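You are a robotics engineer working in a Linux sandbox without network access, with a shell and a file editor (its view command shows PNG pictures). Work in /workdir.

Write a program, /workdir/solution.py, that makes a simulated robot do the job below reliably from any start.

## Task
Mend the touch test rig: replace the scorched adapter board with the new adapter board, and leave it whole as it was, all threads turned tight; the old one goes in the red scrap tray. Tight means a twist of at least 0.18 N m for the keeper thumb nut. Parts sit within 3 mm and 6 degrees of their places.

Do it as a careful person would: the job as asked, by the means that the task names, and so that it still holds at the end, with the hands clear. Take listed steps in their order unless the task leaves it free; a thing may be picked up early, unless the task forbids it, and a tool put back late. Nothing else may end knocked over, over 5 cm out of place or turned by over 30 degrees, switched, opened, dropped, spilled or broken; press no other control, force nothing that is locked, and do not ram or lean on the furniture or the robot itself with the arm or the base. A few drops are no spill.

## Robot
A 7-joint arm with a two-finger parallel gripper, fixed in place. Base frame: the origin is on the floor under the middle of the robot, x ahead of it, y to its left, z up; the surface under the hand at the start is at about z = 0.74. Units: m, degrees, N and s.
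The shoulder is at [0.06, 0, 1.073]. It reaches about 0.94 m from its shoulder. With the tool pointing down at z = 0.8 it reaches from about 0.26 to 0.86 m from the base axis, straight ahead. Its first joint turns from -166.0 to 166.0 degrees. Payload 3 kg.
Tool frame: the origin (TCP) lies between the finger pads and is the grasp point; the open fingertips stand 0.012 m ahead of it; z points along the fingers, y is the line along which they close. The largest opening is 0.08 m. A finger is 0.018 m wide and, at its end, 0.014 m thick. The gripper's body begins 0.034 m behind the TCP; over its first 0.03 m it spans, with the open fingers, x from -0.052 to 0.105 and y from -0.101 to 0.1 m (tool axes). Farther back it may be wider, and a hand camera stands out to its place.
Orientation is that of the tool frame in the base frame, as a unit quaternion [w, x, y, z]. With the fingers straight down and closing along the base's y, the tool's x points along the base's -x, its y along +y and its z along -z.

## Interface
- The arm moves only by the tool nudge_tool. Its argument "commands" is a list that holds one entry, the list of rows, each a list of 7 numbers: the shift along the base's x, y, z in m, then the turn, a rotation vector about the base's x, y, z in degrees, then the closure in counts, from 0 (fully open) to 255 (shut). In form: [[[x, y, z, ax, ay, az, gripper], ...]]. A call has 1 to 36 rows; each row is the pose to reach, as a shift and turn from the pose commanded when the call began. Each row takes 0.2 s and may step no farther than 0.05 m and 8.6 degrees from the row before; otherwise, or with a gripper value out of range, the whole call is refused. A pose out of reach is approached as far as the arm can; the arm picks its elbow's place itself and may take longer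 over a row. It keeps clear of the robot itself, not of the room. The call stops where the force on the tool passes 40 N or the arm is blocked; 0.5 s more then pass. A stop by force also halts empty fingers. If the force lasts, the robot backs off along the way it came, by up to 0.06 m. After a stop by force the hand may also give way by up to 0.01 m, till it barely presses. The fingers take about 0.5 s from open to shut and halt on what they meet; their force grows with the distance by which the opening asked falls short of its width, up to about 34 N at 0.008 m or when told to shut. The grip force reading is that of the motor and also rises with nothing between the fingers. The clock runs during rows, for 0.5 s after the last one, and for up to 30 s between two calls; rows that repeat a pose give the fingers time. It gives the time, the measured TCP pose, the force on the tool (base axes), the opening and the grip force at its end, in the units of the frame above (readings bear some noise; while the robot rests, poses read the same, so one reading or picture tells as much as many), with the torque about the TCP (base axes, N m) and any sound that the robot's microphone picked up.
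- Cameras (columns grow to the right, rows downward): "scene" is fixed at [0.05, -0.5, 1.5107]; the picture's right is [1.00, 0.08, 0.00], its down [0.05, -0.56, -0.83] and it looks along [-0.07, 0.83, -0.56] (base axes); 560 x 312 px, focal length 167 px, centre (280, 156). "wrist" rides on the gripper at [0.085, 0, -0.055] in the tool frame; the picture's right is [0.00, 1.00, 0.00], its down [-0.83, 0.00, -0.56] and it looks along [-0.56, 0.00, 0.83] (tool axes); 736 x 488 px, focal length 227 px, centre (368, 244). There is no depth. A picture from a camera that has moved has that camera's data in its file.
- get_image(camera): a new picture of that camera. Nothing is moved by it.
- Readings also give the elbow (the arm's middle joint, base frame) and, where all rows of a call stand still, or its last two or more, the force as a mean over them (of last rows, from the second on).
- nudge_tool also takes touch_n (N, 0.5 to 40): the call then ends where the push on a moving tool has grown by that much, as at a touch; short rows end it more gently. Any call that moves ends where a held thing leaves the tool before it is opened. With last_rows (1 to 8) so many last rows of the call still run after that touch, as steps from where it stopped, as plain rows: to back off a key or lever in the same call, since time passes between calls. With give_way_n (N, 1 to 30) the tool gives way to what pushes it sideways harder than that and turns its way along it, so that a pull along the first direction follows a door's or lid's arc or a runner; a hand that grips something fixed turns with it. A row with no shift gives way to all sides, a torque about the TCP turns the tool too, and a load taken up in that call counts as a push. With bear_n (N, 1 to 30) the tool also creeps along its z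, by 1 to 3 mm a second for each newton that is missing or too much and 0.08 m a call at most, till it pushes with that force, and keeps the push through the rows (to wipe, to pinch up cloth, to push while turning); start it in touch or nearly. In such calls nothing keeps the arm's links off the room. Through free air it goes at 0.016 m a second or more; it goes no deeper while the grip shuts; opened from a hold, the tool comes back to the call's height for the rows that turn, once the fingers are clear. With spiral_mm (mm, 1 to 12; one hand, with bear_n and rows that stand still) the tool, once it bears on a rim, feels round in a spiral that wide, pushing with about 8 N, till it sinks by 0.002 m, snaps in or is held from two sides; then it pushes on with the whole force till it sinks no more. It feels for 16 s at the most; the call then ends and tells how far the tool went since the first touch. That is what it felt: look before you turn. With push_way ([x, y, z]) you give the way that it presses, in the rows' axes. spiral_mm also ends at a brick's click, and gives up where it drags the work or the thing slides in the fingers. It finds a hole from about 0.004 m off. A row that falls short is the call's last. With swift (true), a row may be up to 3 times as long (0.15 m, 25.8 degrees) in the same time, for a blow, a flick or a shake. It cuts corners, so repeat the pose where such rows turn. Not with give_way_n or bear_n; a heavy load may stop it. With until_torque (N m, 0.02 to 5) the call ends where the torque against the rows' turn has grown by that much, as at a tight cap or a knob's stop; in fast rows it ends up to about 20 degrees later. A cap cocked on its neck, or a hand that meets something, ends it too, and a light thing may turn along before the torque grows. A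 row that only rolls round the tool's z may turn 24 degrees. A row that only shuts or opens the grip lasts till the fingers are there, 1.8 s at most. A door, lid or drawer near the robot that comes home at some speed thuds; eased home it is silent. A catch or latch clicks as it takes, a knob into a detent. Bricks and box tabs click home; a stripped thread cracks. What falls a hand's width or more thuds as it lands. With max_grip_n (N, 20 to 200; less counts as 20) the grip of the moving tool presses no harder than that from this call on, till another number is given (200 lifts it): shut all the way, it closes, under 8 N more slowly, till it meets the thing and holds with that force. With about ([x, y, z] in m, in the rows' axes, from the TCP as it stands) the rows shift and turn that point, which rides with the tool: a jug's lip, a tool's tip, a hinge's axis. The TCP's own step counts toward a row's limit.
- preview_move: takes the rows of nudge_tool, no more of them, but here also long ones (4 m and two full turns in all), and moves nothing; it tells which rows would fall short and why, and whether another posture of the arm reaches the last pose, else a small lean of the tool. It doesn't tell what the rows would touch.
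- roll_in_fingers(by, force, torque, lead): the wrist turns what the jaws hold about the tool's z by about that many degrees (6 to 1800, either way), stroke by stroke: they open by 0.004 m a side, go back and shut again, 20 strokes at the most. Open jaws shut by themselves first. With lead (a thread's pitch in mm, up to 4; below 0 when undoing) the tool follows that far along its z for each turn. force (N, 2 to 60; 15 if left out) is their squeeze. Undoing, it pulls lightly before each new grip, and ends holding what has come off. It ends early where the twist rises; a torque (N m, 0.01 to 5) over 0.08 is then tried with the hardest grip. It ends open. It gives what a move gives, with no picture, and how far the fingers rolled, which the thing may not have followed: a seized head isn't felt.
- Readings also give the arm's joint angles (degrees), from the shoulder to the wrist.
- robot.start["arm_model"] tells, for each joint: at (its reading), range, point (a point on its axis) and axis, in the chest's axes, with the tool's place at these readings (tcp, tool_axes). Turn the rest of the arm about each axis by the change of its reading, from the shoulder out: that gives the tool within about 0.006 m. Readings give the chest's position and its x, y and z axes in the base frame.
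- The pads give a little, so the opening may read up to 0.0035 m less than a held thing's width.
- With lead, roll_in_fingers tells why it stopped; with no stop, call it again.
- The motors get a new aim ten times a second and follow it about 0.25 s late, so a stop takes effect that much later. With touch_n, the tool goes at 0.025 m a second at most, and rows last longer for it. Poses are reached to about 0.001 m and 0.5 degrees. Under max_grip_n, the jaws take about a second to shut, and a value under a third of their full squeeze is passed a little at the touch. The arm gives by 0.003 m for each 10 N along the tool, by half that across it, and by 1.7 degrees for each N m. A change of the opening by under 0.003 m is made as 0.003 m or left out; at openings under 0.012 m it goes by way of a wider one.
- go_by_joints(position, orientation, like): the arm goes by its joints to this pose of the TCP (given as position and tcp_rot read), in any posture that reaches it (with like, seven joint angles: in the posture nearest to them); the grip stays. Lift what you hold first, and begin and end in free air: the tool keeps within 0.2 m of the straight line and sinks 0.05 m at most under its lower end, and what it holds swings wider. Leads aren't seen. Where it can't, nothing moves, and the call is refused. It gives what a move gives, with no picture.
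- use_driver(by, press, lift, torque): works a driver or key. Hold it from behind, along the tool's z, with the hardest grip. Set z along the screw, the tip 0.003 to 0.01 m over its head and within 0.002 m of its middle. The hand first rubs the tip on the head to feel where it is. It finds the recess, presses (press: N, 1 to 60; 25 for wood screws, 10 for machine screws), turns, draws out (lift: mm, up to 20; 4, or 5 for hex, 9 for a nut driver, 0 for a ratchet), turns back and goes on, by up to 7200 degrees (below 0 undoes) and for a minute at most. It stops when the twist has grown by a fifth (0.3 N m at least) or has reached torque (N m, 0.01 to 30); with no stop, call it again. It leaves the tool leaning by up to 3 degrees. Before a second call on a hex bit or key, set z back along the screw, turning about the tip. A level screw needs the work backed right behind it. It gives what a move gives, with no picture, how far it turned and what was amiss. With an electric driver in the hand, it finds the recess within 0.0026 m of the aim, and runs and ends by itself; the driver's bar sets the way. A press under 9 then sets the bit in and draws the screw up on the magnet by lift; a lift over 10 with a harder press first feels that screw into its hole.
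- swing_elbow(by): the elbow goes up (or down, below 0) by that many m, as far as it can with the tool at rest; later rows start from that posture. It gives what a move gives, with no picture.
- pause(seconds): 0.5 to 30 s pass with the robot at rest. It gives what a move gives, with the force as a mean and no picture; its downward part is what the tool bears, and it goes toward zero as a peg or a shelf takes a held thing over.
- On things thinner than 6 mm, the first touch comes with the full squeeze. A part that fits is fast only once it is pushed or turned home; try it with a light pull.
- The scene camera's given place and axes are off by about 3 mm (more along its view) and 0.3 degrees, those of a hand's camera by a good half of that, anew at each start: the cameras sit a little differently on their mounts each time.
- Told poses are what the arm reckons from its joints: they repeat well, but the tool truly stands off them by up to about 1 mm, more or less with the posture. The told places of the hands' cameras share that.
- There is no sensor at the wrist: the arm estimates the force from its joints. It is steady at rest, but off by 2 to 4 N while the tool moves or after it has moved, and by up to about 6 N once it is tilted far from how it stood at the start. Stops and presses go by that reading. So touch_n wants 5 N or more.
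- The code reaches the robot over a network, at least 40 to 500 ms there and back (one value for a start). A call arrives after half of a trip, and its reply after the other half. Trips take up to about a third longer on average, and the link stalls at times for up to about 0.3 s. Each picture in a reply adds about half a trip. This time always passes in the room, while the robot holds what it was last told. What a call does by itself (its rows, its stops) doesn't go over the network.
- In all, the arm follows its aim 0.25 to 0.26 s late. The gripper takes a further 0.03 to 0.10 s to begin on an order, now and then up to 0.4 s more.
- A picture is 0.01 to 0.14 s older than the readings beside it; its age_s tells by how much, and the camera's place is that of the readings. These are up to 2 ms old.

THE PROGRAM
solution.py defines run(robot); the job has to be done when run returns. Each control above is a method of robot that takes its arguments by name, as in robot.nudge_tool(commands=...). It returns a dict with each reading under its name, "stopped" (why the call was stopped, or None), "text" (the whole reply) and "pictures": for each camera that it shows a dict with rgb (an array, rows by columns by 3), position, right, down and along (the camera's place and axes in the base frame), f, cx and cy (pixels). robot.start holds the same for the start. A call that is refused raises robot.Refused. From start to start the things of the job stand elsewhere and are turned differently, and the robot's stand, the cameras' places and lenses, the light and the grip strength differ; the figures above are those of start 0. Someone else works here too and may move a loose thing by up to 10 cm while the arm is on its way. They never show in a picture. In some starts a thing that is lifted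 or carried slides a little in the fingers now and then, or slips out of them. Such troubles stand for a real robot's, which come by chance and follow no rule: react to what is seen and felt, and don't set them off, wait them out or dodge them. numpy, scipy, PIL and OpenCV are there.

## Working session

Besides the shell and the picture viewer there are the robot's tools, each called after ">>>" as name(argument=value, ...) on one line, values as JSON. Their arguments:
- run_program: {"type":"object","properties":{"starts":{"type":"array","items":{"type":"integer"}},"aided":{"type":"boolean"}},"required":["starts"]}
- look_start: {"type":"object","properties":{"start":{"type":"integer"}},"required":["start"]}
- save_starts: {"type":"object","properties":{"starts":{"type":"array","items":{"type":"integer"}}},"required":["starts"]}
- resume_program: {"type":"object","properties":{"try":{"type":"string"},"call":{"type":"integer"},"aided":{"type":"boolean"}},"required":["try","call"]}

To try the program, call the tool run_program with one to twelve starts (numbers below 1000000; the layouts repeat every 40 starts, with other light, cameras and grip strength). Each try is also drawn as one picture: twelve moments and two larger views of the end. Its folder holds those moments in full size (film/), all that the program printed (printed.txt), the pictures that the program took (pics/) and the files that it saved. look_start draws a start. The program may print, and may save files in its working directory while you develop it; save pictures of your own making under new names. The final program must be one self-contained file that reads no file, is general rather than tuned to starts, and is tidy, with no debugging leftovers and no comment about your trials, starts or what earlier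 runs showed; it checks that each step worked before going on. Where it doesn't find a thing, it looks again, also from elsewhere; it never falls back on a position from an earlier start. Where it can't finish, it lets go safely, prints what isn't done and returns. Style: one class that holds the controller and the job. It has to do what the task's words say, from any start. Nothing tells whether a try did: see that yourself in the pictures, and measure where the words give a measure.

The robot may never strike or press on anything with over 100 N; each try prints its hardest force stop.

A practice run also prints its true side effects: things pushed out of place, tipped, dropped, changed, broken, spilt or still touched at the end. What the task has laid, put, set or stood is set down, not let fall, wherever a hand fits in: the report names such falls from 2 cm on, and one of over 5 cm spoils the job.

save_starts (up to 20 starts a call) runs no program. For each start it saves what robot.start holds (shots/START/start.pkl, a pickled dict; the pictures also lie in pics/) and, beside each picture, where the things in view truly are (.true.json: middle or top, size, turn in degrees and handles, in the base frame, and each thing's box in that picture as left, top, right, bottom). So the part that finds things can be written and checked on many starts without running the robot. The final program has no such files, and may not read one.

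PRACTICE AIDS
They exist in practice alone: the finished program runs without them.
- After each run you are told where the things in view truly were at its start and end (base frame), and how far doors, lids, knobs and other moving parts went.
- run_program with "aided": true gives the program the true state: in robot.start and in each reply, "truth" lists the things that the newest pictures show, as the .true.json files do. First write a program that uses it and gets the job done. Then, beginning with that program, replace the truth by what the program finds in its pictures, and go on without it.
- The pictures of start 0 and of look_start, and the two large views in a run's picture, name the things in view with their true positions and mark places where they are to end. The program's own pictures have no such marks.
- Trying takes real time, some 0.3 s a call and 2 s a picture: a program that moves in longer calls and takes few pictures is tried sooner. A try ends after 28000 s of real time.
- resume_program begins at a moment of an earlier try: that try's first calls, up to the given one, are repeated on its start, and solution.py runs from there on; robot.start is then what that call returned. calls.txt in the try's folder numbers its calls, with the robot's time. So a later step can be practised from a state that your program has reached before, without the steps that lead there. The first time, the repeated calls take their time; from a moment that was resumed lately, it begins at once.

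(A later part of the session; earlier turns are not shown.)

```bash
cd /workdir; sed -n 1,330p src/d_job.py
```

```text
class RigMender:
    """Controller and job. A step that has to begin anew raises InterruptedError, one that can't be done RuntimeError."""

    def __init__(self, robot):
        self.robot = robot
        self.parts = make_parts()
        self.guard, self.nut, self.bar, self.old, self.new, self.tray = self.parts
        self.note(robot.start)
        self.aim = self.hand
        self.opening = self.width
        chest = np.array(robot.start["chest axes"]).T
        self.shoulder = robot.start["chest position"] + chest @ robot.start["arm_model"]["point"][1]
        self.hand_from_camera = inv(camera_of(robot.start["pictures"]["wrist"])) @ self.hand
        self.mount, self.cast = np.eye(4), np.ones(3)
        self.rig = None
        self.held = self.hold = self.hold_seen = self.hold_width = None

    # ------------------------------------------------------------ moving

    def note(self, reply):
        w, x, y, z = reply["tcp_rot"]
        tool = frame(reply["position"])
        tool[:3, :3] = Rotation.from_quat([x, y, z, w]).as_matrix()
        self.reply, self.hand, self.width = reply, tool @ TURN_OVER, reply["grip_width"]

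    def follow(self, poses, **options):
        """Send the hand through these poses, a row each. False if the robot stopped it on the way."""
        closure = float(np.clip(255 * (1 - self.opening / 0.08), 0, 255))
        while poses:
            rows = []
            for pose in poses[:36]:
                turn = Rotation.from_matrix(pose[:3, :3] @ self.aim[:3, :3].T).as_rotvec(degrees=True)
                rows.append([*map(float, pose[:3, 3] - self.aim[:3, 3]), *map(float, turn), closure])
                if norm(turn) > 171:
                    break
            self.note(self.robot.nudge_tool(commands=[rows], **options))
            self.aim = self.hand if self.reply["stopped"] else poses[len(rows) - 1]
            poses = poses[len(rows):]
            if self.held and self.opening == 0 and self.width < self.hold_width - 0.006:
                self.lose("slipped out of the fingers")
            if self.reply["stopped"]:
                return False
        return True

    def polar(self, pose):
        """A hand's pose as bearing, radius, height, yaw from the bearing (as the wrist can turn it) and lean."""
        x, y = pose[:2, 3] - self.shoulder[:2]
        bearing = np.degrees(np.arctan2(y, x))
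        axis = np.cross((0, 0, 1), pose[:3, 2])
        lean = axis * tilt_of(pose) / max(norm(axis), 1e-9)
        yaw = yaw_of(twist([0, 0, 0, *-lean]) @ pose)
        return np.array([bearing, np.hypot(x, y), pose[2, 3], 60 + wrap(yaw - bearing - 60), *lean[:2]])

    def from_polar(self, bearing, radius, height, yaw=0.0, lean_x=0.0, lean_y=0.0):
        place = apply(frame((*self.shoulder[:2], height), bearing), (radius, 0, 0))
        return frame(place) @ twist([0, 0, 0, lean_x, lean_y, 0]) @ frame(yaw=bearing + yaw)

    def line(self, start, goal, step, turn=8.0):
        """Poses from one pose to another, at most `step` m and `turn` degrees apart; the start isn't among them."""
        a, b = self.polar(start), self.polar(goal)
        change = b - a
        distance = norm([np.radians(change[0]) * max(a[1], b[1]), change[1], change[2]])
        angle = abs(change[0] + change[3]) + 1.1 * norm(change[4:])
        count = int(max(distance / step, angle / turn)) + 1
        return [self.from_polar(*(a + change * k / count)) for k in range(1, count + 1)]

    def move(self, goal, step=0.01, turn=8.0, **options):
        return self.follow(self.line(self.aim, goal, step, turn), **options)

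    def travel(self, goal):
        """Go to a pose over whatever lies between. A held part is kept low, so that it can't fall far."""
        path = [self.aim] + self.line(self.aim, goal, 0.01, 2.7)
        heights = np.array([pose[2, 3] for pose in path])
        if self.rig is not None:
            heights += [max((0.012 if self.held else 0.018) - self.clearance(pose, 0.015), 0) for pose in path]
        index = np.arange(len(path))
        heights = (heights - 0.005 * np.abs(index - index[:, None])).max(1)
        path = [shifted(pose, dz=height - pose[2, 3]) for pose, height in zip(path, heights)]
        rows = self.line(self.aim, path[0], 0.015) + path[:-1:3] + [path[-1]] + self.line(path[-1], goal, 0.01) + [goal]
        if not self.follow(rows):
            self.move(shifted(self.hand, dz=0.03))
            raise InterruptedError("the arm was stopped on its way")
        if gap(self.hand, goal)[0] > 0.005:
            self.aim = self.hand

    def settle(self, goal):
        """Take the last few millimetres to a pose in free air, going by the measured pose."""
        for _ in range(2):
            distance, angle = gap(self.hand, goal)
            if distance > 0.0004 or angle > 0.5:
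                self.aim = self.hand
                self.follow(self.line(self.aim, goal, 0.005, 4) + [goal])
        if gap(self.hand, goal)[0] > 0.004:
            raise InterruptedError("the hand doesn't reach its place")

    def feel(self, goal, way, beyond=0.0, force=7.0):
        """Go gently along `way` to a pose, or past it, till the hand meets something. Gives how far short it is."""
        way = np.array(way, float)
        short = (goal[:3, 3] - self.hand[:3, 3]) @ way
        for _ in range(4):
            before = short
            free = self.move(shifted(goal, *(way * beyond)), 0.002 if beyond else 0.004, touch_n=force)
            short = (goal[:3, 3] - self.hand[:3, 3]) @ way
            if free or short < 0.001 or before - short < 0.0007:
                break
        return short

    def press(self, force):
        """Push straight down with this force, then ease off. True if something snapped home."""
        self.move(shifted(self.aim, dz=-0.0007 * force - 0.003), 0.001, touch_n=force)
        snapped = any("heard" in line and ("snap" in line or "click" in line) for line in self.reply["text"].split("\n"))
        self.follow([self.hand])
        return snapped

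    def set_opening(self, opening):
        if opening != self.opening:
            self.opening = opening
            self.follow([self.aim] * 2)

    # ------------------------------------------------------------ room to move

    def reachable(self, hand):
        """Whether the arm, with a margin, can take this pose."""
        bearing, radius, _, yaw = self.polar(hand)[:4]
        outward = frame(yaw=bearing)[:3, 0]
        across = outward - hand[:3, 2] * (outward @ hand[:3, 2])
        wrist = hand[:3, 3] + 0.207 * hand[:3, 2] - 0.088 * across / norm(across)
        return norm(wrist - self.shoulder) < 0.708 and radius > 0.3 and -88 < yaw < 205 and tilt_of(hand) < 42

    def ground(self, points, margin, skip=None):
        """The height of whatever stands under these points, or within the margin of them."""
        x, y, _ = apply(inv(self.rig), points).T
        heights = TABLE + np.maximum(x - 0.085, 0) / 0.7 * (np.abs(y - 0.05) < 0.29)    # the leaflet leans back there
        things = [(self.rig, FIXTURES)] + [(part.pose, part.bulk) for part in self.parts
                                           if part.pose is not None and part is not self.held and part is not skip]
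        for pose, boxes in things:
            flat = frame(pose[:3, 3], yaw_of(pose))
            places = apply(inv(flat), points)[:, :2]
            for corners in boxes:
                corners = apply(inv(flat) @ pose, corners)
                over = ((places > corners.min(0)[:2] - margin) & (places < corners.max(0)[:2] + margin)).all(1)
                heights[over] = np.maximum(heights[over], corners[:, 2].max() + pose[2, 3])
        return heights

    def clearance(self, hand, margin, opening=None, skip=None):
        """How far the hand at this pose, and unless an opening is given also what it holds, stays above everything."""
        points = [PALM, *finger_shapes(self.width if opening is None else opening)]
        if self.held and opening is None:
            points += [apply(self.hold, spread_over(corners, 0.01)) for corners in self.held.bulk]
        points = apply(hand, np.vstack(points))
        return (points[:, 2] - self.ground(points, margin, skip)).min()

    def fits(self, hand, opening, skip=None):
        """Whether the open hand can come to this pose along its own axis."""
        return all(self.reachable(pose) and self.clearance(pose, 0.002, opening, skip) > 0.0005
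                   for pose in (hand, hand @ frame((0, 0, 0.02)), hand @ frame((0, 0, 0.04))))

    def plan_grip(self, part):
        """The plainest way to take the part as it lies: the hand's pose in its frame, and the width to be held."""
        options = sorted(product(part.grips, range(-30, 31, 5), (0, -8, 8, -16, 16)),
                         key=lambda o: o[0][2] + 10 * bool(o[1] or o[2]) + abs(o[1]) + 3 * abs(o[2]))
        for (grip, width, _), lean, roll in options:
            rise = 0.009 * abs(np.sin(np.radians(lean))) + (width / 2 + 0.015) * abs(np.sin(np.radians(roll))) / 2
            grip = grip @ frame((0, 0, rise), 0, lean, roll)
            if self.fits(part.pose @ grip, width + 0.013, part):
                return grip, width
        raise RuntimeError(f"there is no way to take the {part.name} as it lies")

    def free_places(self, near):
        """Places on the bench, nearest first, where the held part can be set down and taken up squarely again."""
        part = self.held
        grip, width, _ = min(part.grips, key=lambda grip: grip[2])
        outline = np.vstack([spread_over(corners, 0.01) for corners in part.bulk])
        heading = yaw_of(inv(self.rig) @ self.hand @ self.hold)
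        yaws = sorted(heading + np.arange(-180, 180, 30), key=lambda yaw: abs(yaw - heading))
        places = product(np.arange(-0.19, 0.02, 0.02), np.arange(-0.21, 0.42, 0.02))
        for x, y in sorted(places, key=lambda place: norm(place - np.asarray(near))):
            for yaw in yaws:
                pose = self.rig @ frame((x, y, TABLE - RIG_TOP), yaw)
                if self.ground(apply(pose, outline), 0.025).max() > TABLE + 0.001:
                    break
                if self.fits(shifted(pose, dz=0.008) @ inv(self.hold), self.hold_width + 0.014) \
                        and self.fits(pose @ grip, width + 0.02):
                    yield pose
                    break

    # ------------------------------------------------------------ looking

    def look(self):
        picture = self.robot.get_image(camera="wrist")["pictures"]["wrist"]
        return make_shot(picture, self.mount, self.cast, camera_of(picture) @ self.hand_from_camera, self.width)

    def past_held(self, shot):
        """The picture without the pixels that the held part covers."""
        covered = render(self.held, shot, inv(shot.camera) @ shot.hand @ self.hold)
        return SimpleNamespace(**{**vars(shot), "free": shot.free * (cv2.dilate(covered, np.ones((9, 9))) == 0)})

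    def find_rig(self):
        """Find the rig by its label: first where the start's pictures show the blue mat, then all round."""
        seen = []
        for picture in self.robot.start["pictures"].values():
            shot = make_shot(picture, self.mount, self.cast)
            places = on_level(shot, np.argwhere(shot.colours["blue"] > 0.5)[:, ::-1], TABLE)[:, :2] - self.shoulder[:2]
            seen += [place for place in places[::7] if 0.3 < norm(place) < 1.0]
        first = np.degrees(np.median([np.arctan2(y, x) for x, y in seen])) if seen else 0.0
        height = max(self.hand[2, 3], 1.02)
        for bearing in [np.clip(first, -70, 70)] + sorted(range(-90, 91, 30), key=lambda bearing: abs(bearing - first)):
            self.travel(self.from_polar(bearing, 0.47, height))
            shot = self.look()
            label, quality = search(LABEL, shot, [RIG_TOP], lambda place, _: norm(place - self.shoulder) < 0.95, [FLAT])
            if quality > 0.75:
                if label[:3, 0] @ (label[:3, 3] - self.shoulder) < 0:
                    label = label @ frame(yaw=180)
                self.rig = label @ inv(LABEL.seat)
                self.place_parts()
                if self.calibrate():
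                    return
                self.rig = None
        raise RuntimeError("the rig isn't to be seen")

    def place_parts(self):
        for part in (self.guard, self.nut, self.bar, self.old):
            part.pose, part.steady = self.rig @ part.seat, True

    def calibrate(self):
        """From three views of the label: the rig's exact place, how the camera sits and the colour of the light."""
        self.travel(self.rig @ frame((-0.1, 0.05, 0.22)))
        overview = self.look()
        shots = []
        for yaw in (-60, 0, 70):
            self.travel(self.rig @ frame((-0.02, 0, 0.095), yaw))
            shots.append(self.look())
        label = self.rig @ LABEL.seat
        change, met = align(LABEL, shots, lambda change, shot: inv(shot.told @ twist(change[6:])) @ label @ twist(change),
                            (10, 10, 0, 0, 0, 5, 2, 2, 3, 0.3, 0.3, 0.3), (12, 8, 4, 2))
        if met < 0.8:
            return False
        self.mount, label = twist(change[6:]), label @ twist(change)
        self.rig = label @ inv(LABEL.seat)
        self.place_parts()
        paper = apply(inv(shots[1].camera) @ label, spread_over(0.9 * LABEL.solids[0][1], 0.003))
        white = np.percentile(sample(shots[1].image, project(shots[1], paper)[None])[0], 70, axis=0)
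        self.cast = self.cast * white / white.mean()
        overview.camera = overview.told @ self.mount
        for part in (self.tray, self.new):
            self.sight(part, overview)
        return True

    def may_lie(self, part, place, level):
        """Whether the part could lie at this place: on the bench or the rig, and not where its look-alike is."""
        x, y, _ = apply(inv(self.rig), place)
        inside = min(*((x, y) - HOUSING.min(0)[:2]), *(HOUSING.max(0)[:2] - (x, y)))
        alike = [other for other in self.parts if other is not part and other.steady and other.colours == part.colours
                 and other is not self.tray]
        return -0.45 < x < 0.125 and abs(y) < 0.6 and (inside > -0.02 if level == RIG_TOP else inside < 0.005) \
            and all(norm(other.pose[:2, 3] - place[:2]) > 0.03 for other in alike)

    def sight(self, part, shot):
        """Look for the part in a picture, first where it was last. True if it is there; its pose is then noted."""
        pose, quality = (None, 0.0) if part.pose is None else refine(part, [shot], part.pose, FLAT)
        if quality < 0.8:
            found = search(part, shot, (TABLE, RIG_TOP), lambda place, level: self.may_lie(part, place, level),
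                           [FLAT] if part is self.tray else [FLAT, TILTED])
            if found[1] > quality + 0.03:
                pose, quality = found
        if quality < GOOD_FIT:
            return False
        if part.period < 360:
            turn = yaw_of(self.rig if part.pose is None else part.pose) - yaw_of(pose)
            pose = pose @ frame(yaw=turn - wrap(turn, part.period) if part.period else turn)
        part.pose = pose
        return True

    def scan(self, part):
        """Look for the part all over the bench, the nearest view to its last place first."""
        views = [self.rig @ frame((x, y, 0.19), yaw) for x, y, yaw in (
            (-0.06, 0.04, 0), (-0.08, 0.3, 0), (-0.08, -0.22, 0), (-0.2, 0.05, 0), (-0.04, 0.12, 70), (-0.04, -0.02, -60))]
        last = self.hand if part.pose is None else part.pose
        for view in sorted(views[:4], key=lambda view: gap(view, last)[0]) + views[4:]:
            self.travel(self.within_reach(view))
            shot = self.look()
            if self.sight(part, self.past_held(shot) if self.held else shot):
                return
        raise RuntimeError(f"the {part.name} isn't to be seen")

    def within_reach(self, hand):
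        """The nearest pose toward the robot that the arm can take and that is clear of everything."""
        bearing, radius, height, yaw = self.polar(hand)[:4]
        for radius in np.arange(max(radius, 0.33), 0.3, -0.01):
            hand = self.from_polar(bearing, radius, height, np.clip(yaw, -80, 190))
            if self.reachable(hand) and self.clearance(hand, 0.015) > 0.018:
                break
        return hand

    def survey(self, part):
        """Measure from two sides just how a loose part lies."""
        for _ in range(4):
            if part.pose is None:
                self.scan(part)
            shots = []
            for yaw in (-30, 40):
                bearing, radius, height = self.polar(part.pose)[:3]
                self.travel(self.within_reach(self.from_polar(bearing, radius + 0.015, height + 0.1, yaw)))
                shots.append(self.look())
                if not self.sight(part, shots[-1]):
                    part.pose = None
                    break
            else:
                pose, quality = refine(part, shots, part.pose, TILTED)
                if tilt_of(pose) < 2.5:
                    pose, quality = refine(part, shots, frame(pose[:3, 3], yaw_of(pose)), (3, 3, 3, 0, 0, 6))
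                if quality > GOOD_FIT:
                    part.pose, part.steady = pose, True
                    return
        raise RuntimeError(f"it isn't clear how the {part.name} lies")

    def confirm(self, part):
        """Check with a new picture that the part lies about where it is thought to, and note just where."""
        pose, quality = refine(part, [self.look()], part.pose, FLAT)
        distance, angle = gap(pose, part.pose)
        part.steady = quality > GOOD_FIT and distance < 0.005 and (angle < 8 or not part.period)
        if part.steady:
            part.pose = pose if part.period else frame(pose[:3, 3]) @ frame(-part.pose[:3, 3]) @ part.pose
        return part.steady

    def see_hold(self, shot, expected):
        """The held part's pose in the hand as the picture shows it, and how well that fits."""
        def fit(start):
            change, met = align(self.held, [shot], lambda change, _: view @ twist(change) @ start, IN_HAND, (5, 4, 3, 2))
```

```bash
cd /workdir; sed -n 331,700p src/d_job.py; cat src/z_dev.py; cat rv.py; cat lg.sh; cat truth.py
```

```text
            hold = twist(change) @ start
            return hold, np.sqrt(met * agreement(self.held, shot, shot.hand @ hold))

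        view = inv(shot.camera) @ shot.hand
        best = fit(expected)
        if best[1] < 0.78:
            starts = [twist((x, 0, z, 0, lean, 0)) @ expected
                      for x, z, lean in product(range(-9, 10, 3), range(-9, 4, 3), range(-30, 31, 10))]
            starts.sort(key=lambda start: -agreement(self.held, shot, shot.hand @ start))
            other = max(map(fit, starts[:5]), key=lambda found: found[1])
            if other[1] > best[1] + 0.04:
                best = other
        return best

    def has_slid(self, shot):
        """Whether the held part has moved in the fingers since it was last seen; if so, note where it is now."""
        seen, _ = self.see_hold(shot, self.hold_seen)
        before, now = (project(shot, apply(inv(shot.camera) @ shot.hand @ hold, self.held.solids[0][1]))
                       for hold in (self.hold_seen, seen))
        if norm(now - before, axis=1).mean() < 1.3:
            return False
        self.hold, self.hold_seen = seen @ inv(self.hold_seen) @ self.hold, seen
        return True

    # ------------------------------------------------------------ handling

    def lose(self, why):
        part, self.held = self.held, None
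        part.pose = self.hand @ self.hold
        part.steady = False
        raise InterruptedError(f"the {part.name} {why}")

    def pick(self, part):
        """Take a part and lift it out of its place."""
        if not part.steady:
            self.survey(part)
        grip, width = self.plan_grip(part)
        self.opening = width + 0.013
        self.travel(part.pose @ grip @ frame((0, 0, 0.04)))
        if not self.confirm(part):
            raise InterruptedError(f"the {part.name} isn't where it was")
        goal = part.pose @ grip
        self.settle(goal @ frame((0, 0, 0.025)))
        if self.feel(goal, -goal[:3, 2]) < 0.004:
            self.set_opening(0)
        if abs(self.width - width) > 0.003:
            part.steady = False
            self.set_opening(width + 0.013)
            self.move(self.hand @ frame((0, 0, 0.04)))
            raise InterruptedError(f"the fingers missed the {part.name}")
        square = min((pose for pose, _, _ in part.grips), key=lambda pose: gap(pose, grip)[1])
        off = inv(square) @ inv(part.pose) @ self.hand
        lean = np.degrees(np.arctan2(off[0, 2], off[2, 2]))
        self.held, self.hold_width = part, self.width
        self.hold = inv(square @ frame((off[0, 3], 0, off[2, 3]), 0, lean))
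        self.hold_seen, _ = self.see_hold(self.look(), self.hold)
        rise = 0.012
        if self.rig_offset(part) < 0.004:
            rise = self.entry(part)
            if part is self.nut:
                self.unscrew()
        if not self.move(shifted(part.pose, dz=rise) @ inv(self.hold) if part is not self.nut else shifted(self.aim, dz=0.012), 0.003):
            self.release()
            raise InterruptedError(f"the {part.name} is stuck")

    def rig_offset(self, part):
        """How far the part is, sideways, from its place in the rig."""
        return norm((inv(self.rig @ part.seat) @ part.pose)[:2, 3])

    def entry(self, part):
        """How far above its place a part is clear of what guides it there."""
        return 0.034 - part.seat[2, 3] if part is self.nut or part is self.bar else 0.013

    def held_squarely(self):
        """Whether the part is held as the rig leaves room for."""
        grip = min(self.held.grips, key=lambda grip: grip[2])[0]
        if self.held is self.nut:
            return norm(inv(self.hold)[:2, 3]) < 0.0012 and abs(self.hold[2, 3] + grip[2, 3]) < 0.004 and tilt_of(self.hold) < 3
        distance, angle = gap(inv(self.hold), grip)
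        return distance < 0.005 and angle < 6

    def bring(self, pose, height):
        """Carry the held part to this height above a pose, allowing for any slide in the fingers. Gives a picture."""
        self.travel(shifted(pose, dz=height) @ inv(self.hold))
        for _ in range(4):
            shot = self.look()
            if not self.has_slid(shot):
                break
            self.move(shifted(pose, dz=height) @ inv(self.hold), 0.005, 4)
        return shot

    def release(self):
        """Open the fingers, draw them back and see whether the part stays as it was put."""
        part, self.held = self.held, None
        part.pose = self.hand @ self.hold
        if tilt_of(part.pose) < 8:
            part.pose = frame(part.pose[:3, 3], yaw_of(part.pose))
        self.set_opening(self.hold_width + 0.014)
        self.move(self.aim @ frame((0, 0, 0.04)))
        return self.confirm(part)

    def set_down(self, pose):
        """Lower the held part till it stands, and let go. False, and still held, if it meets something on the way."""
        short = self.feel(pose @ inv(self.hold), (0, 0, -1), 0.012)
        if short > 0.005:
            self.move(shifted(self.hand, dz=0.015))
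            return False
        self.hold = inv(self.hand) @ pose
        self.release()
        return True

    def park(self, near):
        """Set the held part down on a free piece of the bench near this place (in the rig's frame)."""
        taken = []
        for pose in self.free_places(near):
            if any(gap(pose, other)[0] < 0.035 for other in taken):
                continue
            shot = self.past_held(self.bring(pose, 0.025))
            floor = apply(inv(shot.camera) @ pose, spread_over(self.held.bulk[0] * (1.3, 1.3, 0), 0.003))
            pixels = project(shot, floor)[None]
            busy = sum(sample(shot.colours[colour], pixels) for colour in ("red", "green", "yellow", "black"))
            if (busy * sample(shot.free, pixels) > 0.7).mean() < 0.04 and self.set_down(pose):
                return
            taken.append(pose)
        raise RuntimeError(f"there is no room to set the {self.held.name} down")

    def insert(self, pose, rest=0.0):
        """Lower the held part into its place till it rests there, or `rest` m above it."""
        for dx, dy in ((0, 0), (0, 0), (0.001, 0), (-0.001, 0), (0, 0.001), (0, -0.001)):
            aim = pose @ frame((dx, dy, 0))
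            self.bring(aim, self.entry(self.held))
            if not self.held_squarely():
                break
            self.settle(shifted(aim, dz=self.entry(self.held)) @ inv(self.hold))
            if self.feel(shifted(aim, dz=rest) @ inv(self.hold), (0, 0, -1), 0.008) < 0.002:
                return
            self.move(shifted(aim, dz=self.entry(self.held)) @ inv(self.hold), 0.004)
        self.regrip()

    def regrip(self):
        name = self.held.name
        self.park(apply(inv(self.rig), self.hand[:3, 3])[:2])
        raise InterruptedError(f"the {name} has to be taken anew")

    # ------------------------------------------------------------ the thumb nut

    def turn_nut(self, yaw, lead=PITCH, **options):
        """Turn the hand about the stud to this yaw (from the bearing), rising or sinking with the thread."""
        height, now = self.polar(self.aim)[2:4]
        bearing, radius = self.polar(self.rig @ self.nut.seat)[:2]
        goal = self.from_polar(bearing, radius, height + lead * (yaw - now) / 360, yaw)
        return self.move(goal, turn=12.5 if self.opening == 0 else 22, **options)

    def regrip_nut(self, yaw, height):
        """Let go of the nut, swing back to this yaw and take it again at this height."""
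        bearing, radius = self.polar(self.rig @ self.nut.seat)[:2]
        level = self.from_polar(bearing, radius, height, self.polar(self.aim)[3])
        self.follow([level])
        self.opening = 0.037
        self.follow([level])
        self.turn_nut(yaw, 0.0)
        self.set_opening(0)

    def nut_is_free(self):
        """Pull lightly at the nut: True if it comes along."""
        before = self.hand[2, 3]
        self.follow([shifted(self.aim, dz=before + 0.003 - self.aim[2, 3])] * 3)
        return self.hand[2, 3] - before > 0.0017

    def unscrew(self):
        start, turned = self.hand[2, 3], 0.0
        for _ in range(26):
            turned += STROKE[1] - self.polar(self.aim)[3]
            self.turn_nut(STROKE[1])
            height = min(self.hand[2, 3], start + PITCH * turned / 360)
            if self.nut_is_free():
                return
            self.regrip_nut(STROKE[0], height)
        self.release()
        raise RuntimeError("the thumb nut doesn't come off")

    def nut_is_tight(self, height):
        """Turn on in small steps and average the twist, whose single readings are noisy."""
        self.regrip_nut(45, height)
        twists = []
        for step in range(1, 17):
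            self.turn_nut(45 - 3 * step)
            twists.append(self.reply["ft_torque"][2])
            if step >= 5 and not 0.08 < np.mean(twists[-5:]) < TIGHT:
                break
        return np.mean(twists[-5:]) >= TIGHT

    def screw_on(self):
        """Start the nut, which rests on the stud's tip, on its thread and turn it down tight."""
        height = self.hand[2, 3]
        for _ in range(5):
            self.follow([shifted(self.aim, dz=height - 0.0015 - self.aim[2, 3])])
            self.turn_nut(STROKE[0])
            height = min(height, self.hand[2, 3])
            if not self.nut_is_free():
                break
            self.regrip_nut(STROKE[1], height)
        else:
            self.move(shifted(self.aim, dz=0.014), 0.003)
            self.regrip()
        lowest = (self.rig @ self.nut.seat @ inv(self.hold))[2, 3]
        for _ in range(24):
            self.regrip_nut(STROKE[1], height)
            before = self.hand[2, 3]
            ran = self.turn_nut(STROKE[0], until_torque=0.33)
            height = max(height - PITCH * (STROKE[1] - self.polar(self.aim)[3]) / 360, lowest)
            if (not ran or height < lowest + 0.002 and before - self.hand[2, 3] < 0.0002) and self.nut_is_tight(height):
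                return
        self.release()
        raise RuntimeError("the thumb nut doesn't get tight")

    # ------------------------------------------------------------ the job

    def take_off(self, part, near):
        self.pick(part)
        self.park(near)

    def in_tray(self):
        x, y, z = (inv(self.tray.pose) @ self.old.pose)[:3, 3]
        return abs(x) < 0.03 and abs(y) < 0.04 and z < 0.02

    def discard(self):
        """Lay the scorched board in the scrap tray."""
        if self.tray.pose is None:
            self.scan(self.tray)
        self.pick(self.old)
        for _ in range(5):
            tray = self.tray.pose
            places = (tray @ frame((0, 0, 0.004), yaw) @ frame((0, -0.006, 0)) for yaw in (0, 180, 90, -90, 30, -30))
            pose = next((pose for pose in places if self.fits(pose @ inv(self.hold), 0.028, self.tray)), None)
            if pose is None:
                raise RuntimeError("the hand doesn't fit over the scrap tray")
            if not self.sight(self.tray, self.past_held(self.bring(pose, 0.04))):
                self.scan(self.tray)
            elif gap(tray, self.tray.pose)[0] < 0.006 and gap(tray, self.tray.pose)[1] < 12 and self.set_down(pose):
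                break
        if self.held or not self.old.steady or not self.in_tray():
            raise InterruptedError("the scorched board isn't in the tray")

    def install(self, part):
        """Put a part into its place in the rig, make it fast and see that it sits there."""
        self.pick(part)
        if not self.held_squarely():
            self.regrip()
        seat = self.rig @ part.seat
        if part is self.nut:
            seat = frame(seat[:3, 3], self.polar(seat)[0] + STROKE[1] + yaw_of(self.hold))
            self.insert(seat, 0.0065)
            self.screw_on()
        elif part is self.guard:
            self.insert(seat, 0.0013)
            if not (self.press(29) or self.press(35)):
                self.release()
                raise InterruptedError("the guard didn't snap in")
        else:
            self.insert(seat)
            self.press(12)
        self.hold = inv(self.hand) @ seat
        if not self.release() or self.rig_offset(part) > 0.0018 or gap(part.pose, seat)[1] > 4:
            part.steady = False
            raise InterruptedError(f"the {part.name} doesn't sit in its place")

    def persist(self, step, *arguments):
        """Do a step, beginning it anew whenever something gets in its way."""
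        for _ in range(10):
            try:
                if self.held:
                    self.park(apply(inv(self.rig), self.hand[:3, 3])[:2])
                return step(*arguments)
            except InterruptedError as trouble:
                print(f"Trying again: {trouble}.")
        raise RuntimeError("it went wrong too often")

    def stand_clear(self):
        """Set down whatever is held, and raise the hand."""
        try:
            if self.held:
                self.park(apply(inv(self.rig), self.hand[:3, 3])[:2])
        except (InterruptedError, RuntimeError, self.robot.Refused):
            if self.held:
                self.feel(shifted(self.hand, dz=-0.15), (0, 0, -1))
                self.release()
        self.aim = self.hand
        self.move(shifted(self.hand, dz=0.03))
        bearing, radius, height = self.polar(self.hand)[:3]
        self.move(self.from_polar(bearing, min(radius, 0.55), max(height, 0.95)), 0.03)

    def mend(self):
        steps = [("find the rig", self.find_rig),
                 ("take the guard off", self.take_off, self.guard, (-0.17, 0.05)),
                 ("take the thumb nut off", self.take_off, self.nut, (-0.11, -0.12)),
                 ("take the keeper bar off", self.take_off, self.bar, (-0.03, -0.13)),
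                 ("lay the scorched board in the tray", self.discard),
                 ("put the new board in", self.install, self.new),
                 ("put the keeper bar back", self.install, self.bar),
                 ("turn the thumb nut on tight", self.install, self.nut),
                 ("snap the guard back on", self.install, self.guard)]
        try:
            while steps:
                self.persist(*steps[0][1:])
                steps.pop(0)
            print("The rig is mended.")
        except (RuntimeError, self.robot.Refused) as trouble:
            print(f"Giving up: {trouble}. Not done: {'; '.join(step[0] for step in steps)}.")
        self.stand_clear()


def run(robot):
    RigMender(robot).mend()


# ---- dev logging
import pickle, functools, traceback, time
_log = open('log.txt', 'w'); _n = [0]; _depth = [0]
def L(*a): print('  ' * _depth[0] + ' '.join(str(x) for x in a), file=_log, flush=True)
def _p(self, T):
    if T is None: return None
    R = inv(self.rig) @ T if self.rig is not None else T
    return '(%.1f %.1f %.1f y%.1f t%.1f)' % (*(R[:3, 3] * 1000), yaw_of(R), tilt_of(R))
def _h(T): return '(%.1f %.1f %.1f r%s)' % (*(T[:3, 3] * 1000), np.round(Rotation.from_matrix(T[:3, :3]).as_rotvec(degrees=True), 1))
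def _wrap(name):
    f = getattr(RigMender, name)
    @functools.wraps(f)
    def g(self, *a, **k):
        part = next((x for x in a if hasattr(x, 'bulk')), None)
        if name in _BIG: L('>', name, part.name if part else '', 't=%.0f' % self.reply['clock']); _depth[0] += 1
        try: r = f(self, *a, **k)
        except Exception as e:
            if not getattr(e, 'seen', 0): e.seen = 1; L('!!', name, repr(e))
            raise
        finally:
            if name in _BIG: _depth[0] -= 1
        if name in ('sight', 'confirm', 'survey'): L(name, part.name, r, _p(self, part.pose))
        elif name == 'see_hold': L(name, _h(r[0] @ inv(self.hold)), 'q=%.2f' % r[1])
        elif name == 'plan_grip': L(name, _h(r[0]), r[1])
        elif name == 'feel': L(name, 'short %.1f' % (r * 1000), 'off', np.round((inv(a[0]) @ self.hand)[:2, 3] * 1000, 1))
        elif name == 'pick': L('held', _h(inv(self.hold)), self.width)
        elif name == 'calibrate': L(name, r, _h(self.mount), _h(self.rig), np.round(self.cast, 2))
        elif name in ('has_slid', 'press', 'nut_is_tight') and (r or name != 'has_slid'): L(name, r, _p(self, self.hand))
        return r
    setattr(RigMender, name, g)
_BIG = ('take_off', 'discard', 'install', 'park', 'unscrew', 'screw_on', 'scan', 'regrip')
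for _name in _BIG + ('sight', 'confirm', 'survey', 'see_hold', 'plan_grip', 'feel', 'pick', 'calibrate', 'has_slid', 'press', 'nut_is_tight'):
    if hasattr(RigMender, _name): _wrap(_name)
_refine = refine
def refine(part, shots, pose, spread):
    r = _refine(part, shots, pose, spread)
    import sys
    if sys._getframe(1).f_code.co_name in ('confirm', 'survey'): L('  q=%.2f' % r[1])
    return r
class _Spy:
    def __init__(s, r): s._r = r; s.job = None; s.rows = open('rows.txt', 'w'); s.k = 0
    def __getattr__(s, n): return getattr(s._r, n)
    def nudge_tool(s, **k):
        r = s._r.nudge_tool(**k); s.k += 1
        heard = [x for x in r['text'].split('\n') if x.startswith('heard')]
        print(s.k, r['clock'], len(k['commands'][0]), {a: b for a, b in k.items() if a != 'commands'}, r['position'], r['ft_force'], r['ft_torque'], r['grip_width'], r['gripper_force'], r['joint angles'][6], r['stopped'] or '', heard or '', file=s.rows, flush=True)
        if heard or (r['stopped'] and not set(k) & {'touch_n', 'until_torque'}): L('* call', s.k, heard, r['stopped'])
        return r
    def get_image(s, **k):
        r = s._r.get_image(**k); s.k += 1; _n[0] += 1; j = s.job
        p = dict(r['pictures']['wrist']); p['rgb'] = cv2.imencode('.png', p['rgb'])[1]
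        pickle.dump(dict(pic=p, mount=j.mount, cast=j.cast, width=j.width, rig=j.rig, hfc=j.hand_from_camera, held=j.held and j.held.name, hold=j.hold,
                         poses={q.name: q.pose for q in j.parts}, truth=r.get('truth'), call=s.k), open('shot_%03d.pkl' % _n[0], 'wb'))
        t = ''
        for x in r.get('truth') or []:
            if j.rig is not None and 'centre' in x and 'leaflet' not in x['name']:
                v = (*np.round(apply(inv(j.rig), x['centre']) * 1000).astype(int).tolist(), round(wrap(x['yaw'] + 90 - yaw_of(j.rig))), x['tilt'])
                if s.__dict__.setdefault('last', {}).get(x['name']) != v: t += ' %s%s' % (x['name'].split()[0 if 'board' in x['name'] else -1], v); s.last[x['name']] = v
        L('[pic %d]' % _n[0], t)
        return r
def run(robot):
    spy = _Spy(robot); job = spy.job = RigMender(spy); t = time.time()
    try: job.mend()
    except Exception: L(traceback.format_exc()); print(traceback.format_exc()[-600:])
    L('end t=%.0f real=%.0f calls=%d' % (job.reply['clock'], time.time() - t, spy.k))
import pickle,glob
exec(open('/workdir/clean.py').read())
from mont import sheet
PARTS={p.name:p for p in make_parts()}
def load(run,n):
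    d=pickle.load(open(glob.glob(f'/workdir/runs/{run}*')[0]+'/shot_%03d.pkl'%n,'rb')); p=d['pic']; p['rgb']=cv2.imdecode(p['rgb'],1)
    sh=make_shot(p,d['mount'],d['cast'],camera_of(p)@d['hfc'],d['width']); return sh,d
def show(part,shot,pose,z=3,half=55,label='',gain=200,reach=0,cls=None):
    view=inv(shot.camera)@pose
    c=project(shot,apply(view,np.vstack([s[1] for s in part.solids]).mean(0))).round().astype(int)
    M=np.float32([[z,0,-(c[0]-half)*z+(z-1)/2],[0,z,-(c[1]-half)*z+(z-1)/2]])
    src=shot.image if cls is None else np.dstack([shot.colours[cls]]*3)
    im=np.clip(cv2.warpAffine(src*(0.6+0.4*shot.free[...,None]).astype(np.float32),M,(2*half*z,2*half*z),flags=cv2.INTER_CUBIC)[...,::-1]*gain,0,255).astype(np.uint8).copy()
    for col,s in part.solids:
        p=(project(shot,apply(view,s))-c+half)*z+(z-1)/2
        cv2.polylines(im,[cv2.convexHull(np.round(p*16).astype(np.int32))],True,(255,0,255),1,cv2.LINE_AA,4)
    if reach:
        e,_=find_edges(part,shot,view,reach); q=project(shot,apply(view,e[:,:3])); q=q+e[:,3:5]*(e[:,5]-(q*e[:,3:5]).sum(1))[:,None]
        for u in (q-c+half)*z+(z-1)/2: cv2.circle(im,tuple(np.round(u).astype(int).tolist()),1,(255,255,0),-1)
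    cv2.putText(im,label,(4,16),0,0.5,(0,255,255),1)
    return im
def full(shot,gain=180,z=1): return cv2.resize(np.clip(shot.image[...,::-1]*gain,0,255).astype(np.uint8),None,fx=z,fy=z)
#!/bin/bash
# brief view of a run's logs: only the unusual lines
for d in /workdir/runs/$1_start*; do echo "== $(basename $d): $(tail -1 $d/log.txt)"; grep -nE "!!|has_slid|\* call|regrip|False|> scan|Traceback|Error|short (-?[0-9]{2,}|[2-9]|-[2-9])|q=0\.[0-5]" $d/log.txt | grep -vE "press False|heard: (pop|snap)'\] (None|stopped in row [0-9]+: the force)" | cut -c1-${2:-150} | head -${3:-14}; done
import pickle,json,numpy as np
def truth(s):
    T={}
    for c in ('scene','wrist'):
        for t in json.load(open(f'shots/{s}/pics/000_{c}.true.json'))['things']: T.setdefault(t['name'],t)
    return T
if __name__=='__main__':
  for s in range(40):
    T=truth(s); d=pickle.load(open(f'shots/{s}/start.pkl','rb'))
    n=T['new adapter board']; g=T['clear guard']; a=np.radians(n['yaw'])
    con=np.array(n['centre'][:2])-0.018*np.array([np.cos(a),np.sin(a)])
    sh=np.array(d['arm_model']['point'][0][:2])
    b=np.radians(g['yaw']+90); Rb=np.array([[np.cos(b),-np.sin(b)],[np.sin(b),np.cos(b)]])
    rel=(np.array(n['centre'][:2])-g['centre'][:2])@Rb
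    t=T['red scrap tray']; trel=(np.array(t.get('top',t.get('centre'))[:2])-g['centre'][:2])@Rb
    rad=np.degrees(np.arctan2(*(con-sh)[::-1]))
    print(s,'reach %.3f'%np.linalg.norm(con-sh),'rel',np.round(rel,3),'yawA-radial %4.0f'%((n['yaw']+90-rad+180)%360-180),'tilt',n['tilt'],n['foot_top_z'],'| tray',np.round(trel,3),'| shoulder in rig',np.round((sh-g['centre'][:2])@Rb,2))
```

>>> run_program(starts=[0,2,3,5,7,9,10,11,12,13,14,15], aided=true)

```text
start 0: the program ran to its end; ended at 516 s after 307 calls; force stops 0; side effects: none; picture: runs/017_start0/film.png
truly, at the start (base frame, m): new adapter board middle [0.606, 0.488, 0.749], turned -41.0 degrees; keeper bar middle [0.664, 0.062, 0.786], turned -90.0 degrees; keeper thumb nut middle [0.664, 0.061, 0.798], turned -90.0 degrees; clear guard middle [0.664, 0.085, 0.802], turned -90.0 degrees; scorched adapter board middle [0.664, 0.105, 0.785], turned -90.0 degrees; red scrap tray top [0.654, -0.2, 0.744], turned -90.0 degrees
truly, at the end (base frame, m): new adapter board middle [0.664, 0.105, 0.785], turned -90.0 degrees; keeper bar middle [0.664, 0.061, 0.786], turned -90.0 degrees; keeper thumb nut middle [0.664, 0.061, 0.798], turned -3.0 degrees; clear guard middle [0.664, 0.085, 0.802], turned -90.0 degrees; scorched adapter board middle [0.653, -0.204, 0.753], turned -92.0 degrees; red scrap tray top [0.654, -0.2, 0.744], turned -90.0 degrees; test rig leaflet middle [0.912, 0.165, 0.873], turned -107.0 degrees; red scrap tray middle [0.654, -0.2, 0.752], turned -90.0 degrees
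The rig is mended.

start 2: the program ran to its end; ended at 656 s after 390 calls; force stops 1, the hardest at 40 N; side effects: none; picture: runs/017_start2/film.png
truly, at the start (base frame, m): new adapter board middle [0.549, 0.245, 0.749], turned -44.0 degrees; keeper bar middle [0.664, -0.038, 0.786], turned -90.0 degrees; keeper thumb nut middle [0.664, -0.039, 0.798], turned -90.0 degrees; clear guard middle [0.664, -0.015, 0.802], turned -90.0 degrees; scorched adapter board middle [0.664, 0.005, 0.785], turned -90.0 degrees; red scrap tray top [0.654, -0.3, 0.744], turned -90.0 degrees
truly, at the end (base frame, m): new adapter board middle [0.549, 0.245, 0.749], turned -44.0 degrees; keeper bar middle [0.665, -0.039, 0.786], turned -91.0 degrees; keeper thumb nut middle [0.475, 0.275, 0.747], turned -122.0 degrees; clear guard middle [0.492, 0.035, 0.765], turned -91.0 degrees; scorched adapter board middle [0.664, 0.005, 0.785], turned -90.0 degrees
Giving up: there is no room to set the thumb nut down. Not done: take the thumb nut off; take the keeper bar off; lay the scorched board in the tray; put the new board in; put the keeper bar back; turn the thumb nut on tight; snap the guard back on.

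start 3: the program ran to its end; ended at 515 s after 322 calls; force stops 0; side effects: none; picture: runs/017_start3/film.png
truly, at the start (base frame, m): new adapter board middle [0.244, 0.698, 0.749], turned -65.0 degrees; keeper bar middle [0.461, 0.548, 0.786], turned -45.0 degrees; keeper thumb nut middle [0.462, 0.548, 0.798], turned -45.0 degrees; clear guard middle [0.445, 0.565, 0.802], turned -45.0 degrees; scorched adapter board middle [0.431, 0.579, 0.785], turned -45.0 degrees; red scrap tray top [0.639, 0.356, 0.744], turned -45.0 degrees
truly, at the end (base frame, m): new adapter board middle [0.431, 0.579, 0.785], turned -45.0 degrees; keeper bar middle [0.462, 0.549, 0.786], turned -45.0 degrees; keeper thumb nut middle [0.462, 0.548, 0.798], turned 64.0 degrees; clear guard middle [0.445, 0.565, 0.802], turned -45.0 degrees; scorched adapter board middle [0.643, 0.352, 0.753], turned -47.0 degrees; red scrap tray top [0.639, 0.356, 0.744], turned -45.0 degrees; red scrap tray middle [0.639, 0.356, 0.752], turned -45.0 degrees; test rig leaflet middle [0.664, 0.715, 0.873], turned -38.0 degrees
Trying again: the thumb nut isn't where it was.
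The rig is mended.

start 5: the program ran to its end; ended at 606 s after 314 calls; force stops 0; side effects: none; picture: runs/017_start5/film.png
truly, at the start (base frame, m): new adapter board middle [0.263, 0.727, 0.751], turned -134.0 degrees; keeper bar middle [0.497, 0.513, 0.786], turned -45.0 degrees; keeper thumb nut middle [0.497, 0.513, 0.798], turned -45.0 degrees; clear guard middle [0.48, 0.53, 0.802], turned -45.0 degrees; scorched adapter board middle [0.466, 0.544, 0.785], turned -45.0 degrees; red scrap tray top [0.675, 0.321, 0.744], turned -45.0 degrees
truly, at the end (base frame, m): new adapter board middle [0.466, 0.544, 0.785], turned -45.0 degrees; keeper bar middle [0.497, 0.513, 0.786], turned -45.0 degrees; keeper thumb nut middle [0.497, 0.513, 0.798], turned 57.0 degrees; clear guard middle [0.48, 0.53, 0.802], turned -45.0 degrees; scorched adapter board middle [0.678, 0.317, 0.753], turned -46.0 degrees; red scrap tray top [0.675, 0.321, 0.744], turned -45.0 degrees; red scrap tray middle [0.675, 0.321, 0.752], turned -45.0 degrees; test rig leaflet middle [0.639, 0.695, 0.873], turned -39.0 degrees
Trying again: the new board has to be taken anew.
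The rig is mended.

start 7: the program ran to its end; ended at 702 s after 387 calls; force stops 0; side effects: none; picture: runs/017_start7/film.png
truly, at the start (base frame, m): new adapter board middle [0.211, 0.699, 0.749], turned 23.0 degrees; keeper bar middle [0.461, 0.619, 0.786], turned -45.0 degrees; keeper thumb nut middle [0.462, 0.619, 0.798], turned -45.0 degrees; clear guard middle [0.445, 0.636, 0.802], turned -45.0 degrees; scorched adapter board middle [0.431, 0.65, 0.785], turned -45.0 degrees; red scrap tray top [0.639, 0.427, 0.744], turned -45.0 degrees
truly, at the end (base frame, m): new adapter board middle [0.431, 0.65, 0.785], turned -45.0 degrees; keeper bar middle [0.462, 0.619, 0.786], turned -45.0 degrees; keeper thumb nut middle [0.462, 0.619, 0.798], turned 73.0 degrees; clear guard middle [0.445, 0.636, 0.802], turned -45.0 degrees; scorched adapter board middle [0.643, 0.424, 0.753], turned -47.0 degrees; red scrap tray top [0.639, 0.427, 0.744], turned -45.0 degrees; red scrap tray middle [0.639, 0.427, 0.752], turned -45.0 degrees
Trying again: the fingers missed the new board.
Trying again: the guard didn't snap in.
Trying again: the guard didn't snap in.
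Trying again: the guard didn't snap in.
The rig is mended.

start 9: the program ran to its end; ended at 564 s after 339 calls; force stops 0; side effects: none; picture: runs/017_start9/film.png
truly, at the start (base frame, m): new adapter board middle [0.342, 0.696, 0.749], turned 63.0 degrees; keeper bar middle [0.603, 0.407, 0.786], turned -45.0 degrees; keeper thumb nut middle [0.603, 0.406, 0.798], turned -45.0 degrees; clear guard middle [0.586, 0.423, 0.802], turned -45.0 degrees; scorched adapter board middle [0.572, 0.438, 0.785], turned -45.0 degrees; red scrap tray top [0.781, 0.215, 0.744], turned -45.0 degrees
truly, at the end (base frame, m): new adapter board middle [0.573, 0.438, 0.785], turned -45.0 degrees; keeper bar middle [0.604, 0.407, 0.786], turned -45.0 degrees; keeper thumb nut middle [0.603, 0.406, 0.798], turned 46.0 degrees; clear guard middle [0.586, 0.423, 0.802], turned -45.0 degrees; scorched adapter board middle [0.787, 0.209, 0.753], turned -47.0 degrees; red scrap tray top [0.781, 0.215, 0.744], turned -45.0 degrees; red scrap tray middle [0.781, 0.215, 0.752], turned -45.0 degrees; test rig leaflet middle [0.738, 0.673, 0.873], turned -49.0 degrees
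Trying again: the new board has to be taken anew.
Trying again: the new board has to be taken anew.
The rig is mended.

start 10: the program ran to its end; ended at 507 s after 309 calls; force stops 0; side effects: none; picture: runs/017_start10/film.png
truly, at the start (base frame, m): new adapter board middle [0.705, 0.331, 0.749], turned 30.0 degrees; keeper bar middle [0.664, 0.062, 0.786], turned -90.0 degrees; keeper thumb nut middle [0.664, 0.061, 0.798], turned -90.0 degrees; clear guard middle [0.664, 0.085, 0.802], turned -90.0 degrees; scorched adapter board middle [0.664, 0.105, 0.785], turned -90.0 degrees; red scrap tray top [0.654, -0.2, 0.744], turned -90.0 degrees
truly, at the end (base frame, m): new adapter board middle [0.664, 0.105, 0.785], turned -90.0 degrees; keeper bar middle [0.664, 0.061, 0.786], turned -90.0 degrees; keeper thumb nut middle [0.664, 0.061, 0.798], turned 23.0 degrees; clear guard middle [0.664, 0.085, 0.802], turned -90.0 degrees; scorched adapter board middle [0.652, -0.205, 0.753], turned -92.0 degrees; red scrap tray top [0.654, -0.2, 0.744], turned -90.0 degrees; test rig leaflet middle [0.92, 0.053, 0.873], turned -91.0 degrees; red scrap tray middle [0.654, -0.2, 0.752], turned -90.0 degrees
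Trying again: the new board has to be taken anew.
The rig is mended.

start 11: the program ran to its end; ended at 482 s after 299 calls; force stops 0; side effects: none; picture: runs/017_start11/film.png
truly, at the start (base frame, m): new adapter board middle [0.56, 0.523, 0.749], turned -46.0 degrees; keeper bar middle [0.664, 0.112, 0.786], turned -90.0 degrees; keeper thumb nut middle [0.664, 0.111, 0.798], turned -90.0 degrees; clear guard middle [0.664, 0.135, 0.802], turned -90.0 degrees; scorched adapter board middle [0.664, 0.155, 0.785], turned -90.0 degrees; red scrap tray top [0.654, -0.15, 0.744], turned -90.0 degrees
truly, at the end (base frame, m): new adapter board middle [0.664, 0.155, 0.785], turned -90.0 degrees; keeper bar middle [0.665, 0.112, 0.786], turned -90.0 degrees; keeper thumb nut middle [0.664, 0.111, 0.798], turned 26.0 degrees; clear guard middle [0.664, 0.135, 0.802], turned -90.0 degrees; scorched adapter board middle [0.653, -0.157, 0.753], turned -92.0 degrees; red scrap tray top [0.654, -0.15, 0.744], turned -90.0 degrees; test rig leaflet middle [0.915, 0.132, 0.873], turned -76.0 degrees; red scrap tray middle [0.654, -0.15, 0.752], turned -90.0 degrees
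Trying again: the keeper bar isn't where it was.
The rig is mended.

start 12: the program ran to its end; ended at 689 s after 396 calls; force stops 0; side effects: none; picture: runs/017_start12/film.png
truly, at the start (base frame, m): new adapter board middle [0.22, 0.785, 0.751], turned 58.0 degrees; keeper bar middle [0.532, 0.548, 0.786], turned -45.0 degrees; keeper thumb nut middle [0.532, 0.548, 0.798], turned -45.0 degrees; clear guard middle [0.515, 0.565, 0.802], turned -45.0 degrees; scorched adapter board middle [0.501, 0.579, 0.785], turned -45.0 degrees; red scrap tray top [0.71, 0.356, 0.744], turned -45.0 degrees; red scrap tray middle [0.71, 0.356, 0.752], turned -45.0 degrees
truly, at the end (base frame, m): new adapter board middle [0.502, 0.579, 0.785], turned -45.0 degrees; keeper bar middle [0.533, 0.548, 0.786], turned -45.0 degrees; keeper thumb nut middle [0.532, 0.548, 0.798], turned 58.0 degrees; clear guard middle [0.647, 0.517, 0.765], turned -40.0 degrees; scorched adapter board middle [0.713, 0.353, 0.753], turned -47.0 degrees; red scrap tray top [0.71, 0.356, 0.744], turned -45.0 degrees; red scrap tray middle [0.71, 0.356, 0.752], turned -45.0 degrees
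Trying again: the keeper bar slipped out of the fingers.
Trying again: the guard didn't snap in.
Trying again: the guard slipped out of the fingers.
Giving up: it isn't clear how the guard lies. Not done: snap the guard back on.

start 13: the program ran to its end; ended at 688 s after 456 calls; force stops 0; side effects: none; picture: runs/017_start13/film.png
truly, at the start (base frame, m): new adapter board middle [0.674, 0.361, 0.751], turned -110.0 degrees; keeper bar middle [0.664, 0.112, 0.786], turned -90.0 degrees; keeper thumb nut middle [0.664, 0.111, 0.798], turned -90.0 degrees; clear guard middle [0.664, 0.135, 0.802], turned -90.0 degrees; scorched adapter board middle [0.664, 0.155, 0.785], turned -90.0 degrees; red scrap tray top [0.654, -0.15, 0.744], turned -90.0 degrees; red scrap tray middle [0.654, -0.15, 0.752], turned -90.0 degrees
truly, at the end (base frame, m): new adapter board middle [0.664, 0.155, 0.785], turned -90.0 degrees; keeper bar middle [0.664, 0.111, 0.786], turned -90.0 degrees; keeper thumb nut middle [0.664, 0.111, 0.798], turned 9.0 degrees; clear guard middle [0.495, 0.182, 0.765], turned -90.0 degrees; scorched adapter board middle [0.651, -0.154, 0.753], turned -90.0 degrees; red scrap tray top [0.654, -0.15, 0.744], turned -90.0 degrees; red scrap tray middle [0.654, -0.15, 0.752], turned -90.0 degrees; test rig leaflet middle [0.909, 0.191, 0.873], turned -96.0 degrees
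Giving up: the thumb nut doesn't get tight. Not done: turn the thumb nut on tight; snap the guard back on.

start 14: the program ran to its end; ended at 574 s after 317 calls; force stops 0; side effects: none; picture: runs/017_start14/film.png
truly, at the start (base frame, m): new adapter board middle [0.144, 0.665, 0.749], turned 138.0 degrees; keeper bar middle [0.497, 0.513, 0.786], turned -45.0 degrees; keeper thumb nut middle [0.497, 0.513, 0.798], turned -45.0 degrees; clear guard middle [0.48, 0.53, 0.802], turned -45.0 degrees; scorched adapter board middle [0.466, 0.544, 0.785], turned -45.0 degrees; red scrap tray top [0.675, 0.321, 0.744], turned -45.0 degrees
truly, at the end (base frame, m): new adapter board middle [0.466, 0.544, 0.785], turned -44.0 degrees; keeper bar middle [0.497, 0.514, 0.786], turned -45.0 degrees; keeper thumb nut middle [0.497, 0.513, 0.798], turned 69.0 degrees; clear guard middle [0.48, 0.53, 0.802], turned -45.0 degrees; scorched adapter board middle [0.679, 0.317, 0.753], turned -47.0 degrees; red scrap tray top [0.675, 0.321, 0.744], turned -45.0 degrees; test rig leaflet middle [0.628, 0.661, 0.873], turned -47.0 degrees; red scrap tray middle [0.675, 0.321, 0.752], turned -45.0 degrees
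Trying again: the guard has to be taken anew.
The rig is mended.

start 15: the program ran to its end; ended at 533 s after 363 calls; force stops 0; side effects: none; picture: runs/017_start15/film.png
truly, at the start (base frame, m): new adapter board middle [0.331, 0.657, 0.751], turned 26.0 degrees; keeper bar middle [0.568, 0.513, 0.786], turned -45.0 degrees; keeper thumb nut middle [0.568, 0.513, 0.798], turned -45.0 degrees; clear guard middle [0.551, 0.53, 0.802], turned -45.0 degrees; scorched adapter board middle [0.537, 0.544, 0.785], turned -45.0 degrees; red scrap tray top [0.745, 0.321, 0.744], turned -45.0 degrees
truly, at the end (base frame, m): new adapter board middle [0.537, 0.544, 0.785], turned -45.0 degrees; keeper bar middle [0.568, 0.513, 0.786], turned -45.0 degrees; keeper thumb nut middle [0.568, 0.513, 0.798], turned 58.0 degrees; clear guard middle [0.551, 0.53, 0.802], turned -45.0 degrees; scorched adapter board middle [0.752, 0.315, 0.753], turned -47.0 degrees; red scrap tray top [0.745, 0.321, 0.744], turned -45.0 degrees; red scrap tray middle [0.745, 0.321, 0.752], turned -45.0 degrees; test rig leaflet middle [0.726, 0.722, 0.873], turned -49.0 degrees
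Trying again: the new board has to be taken anew.
The rig is mended.
```

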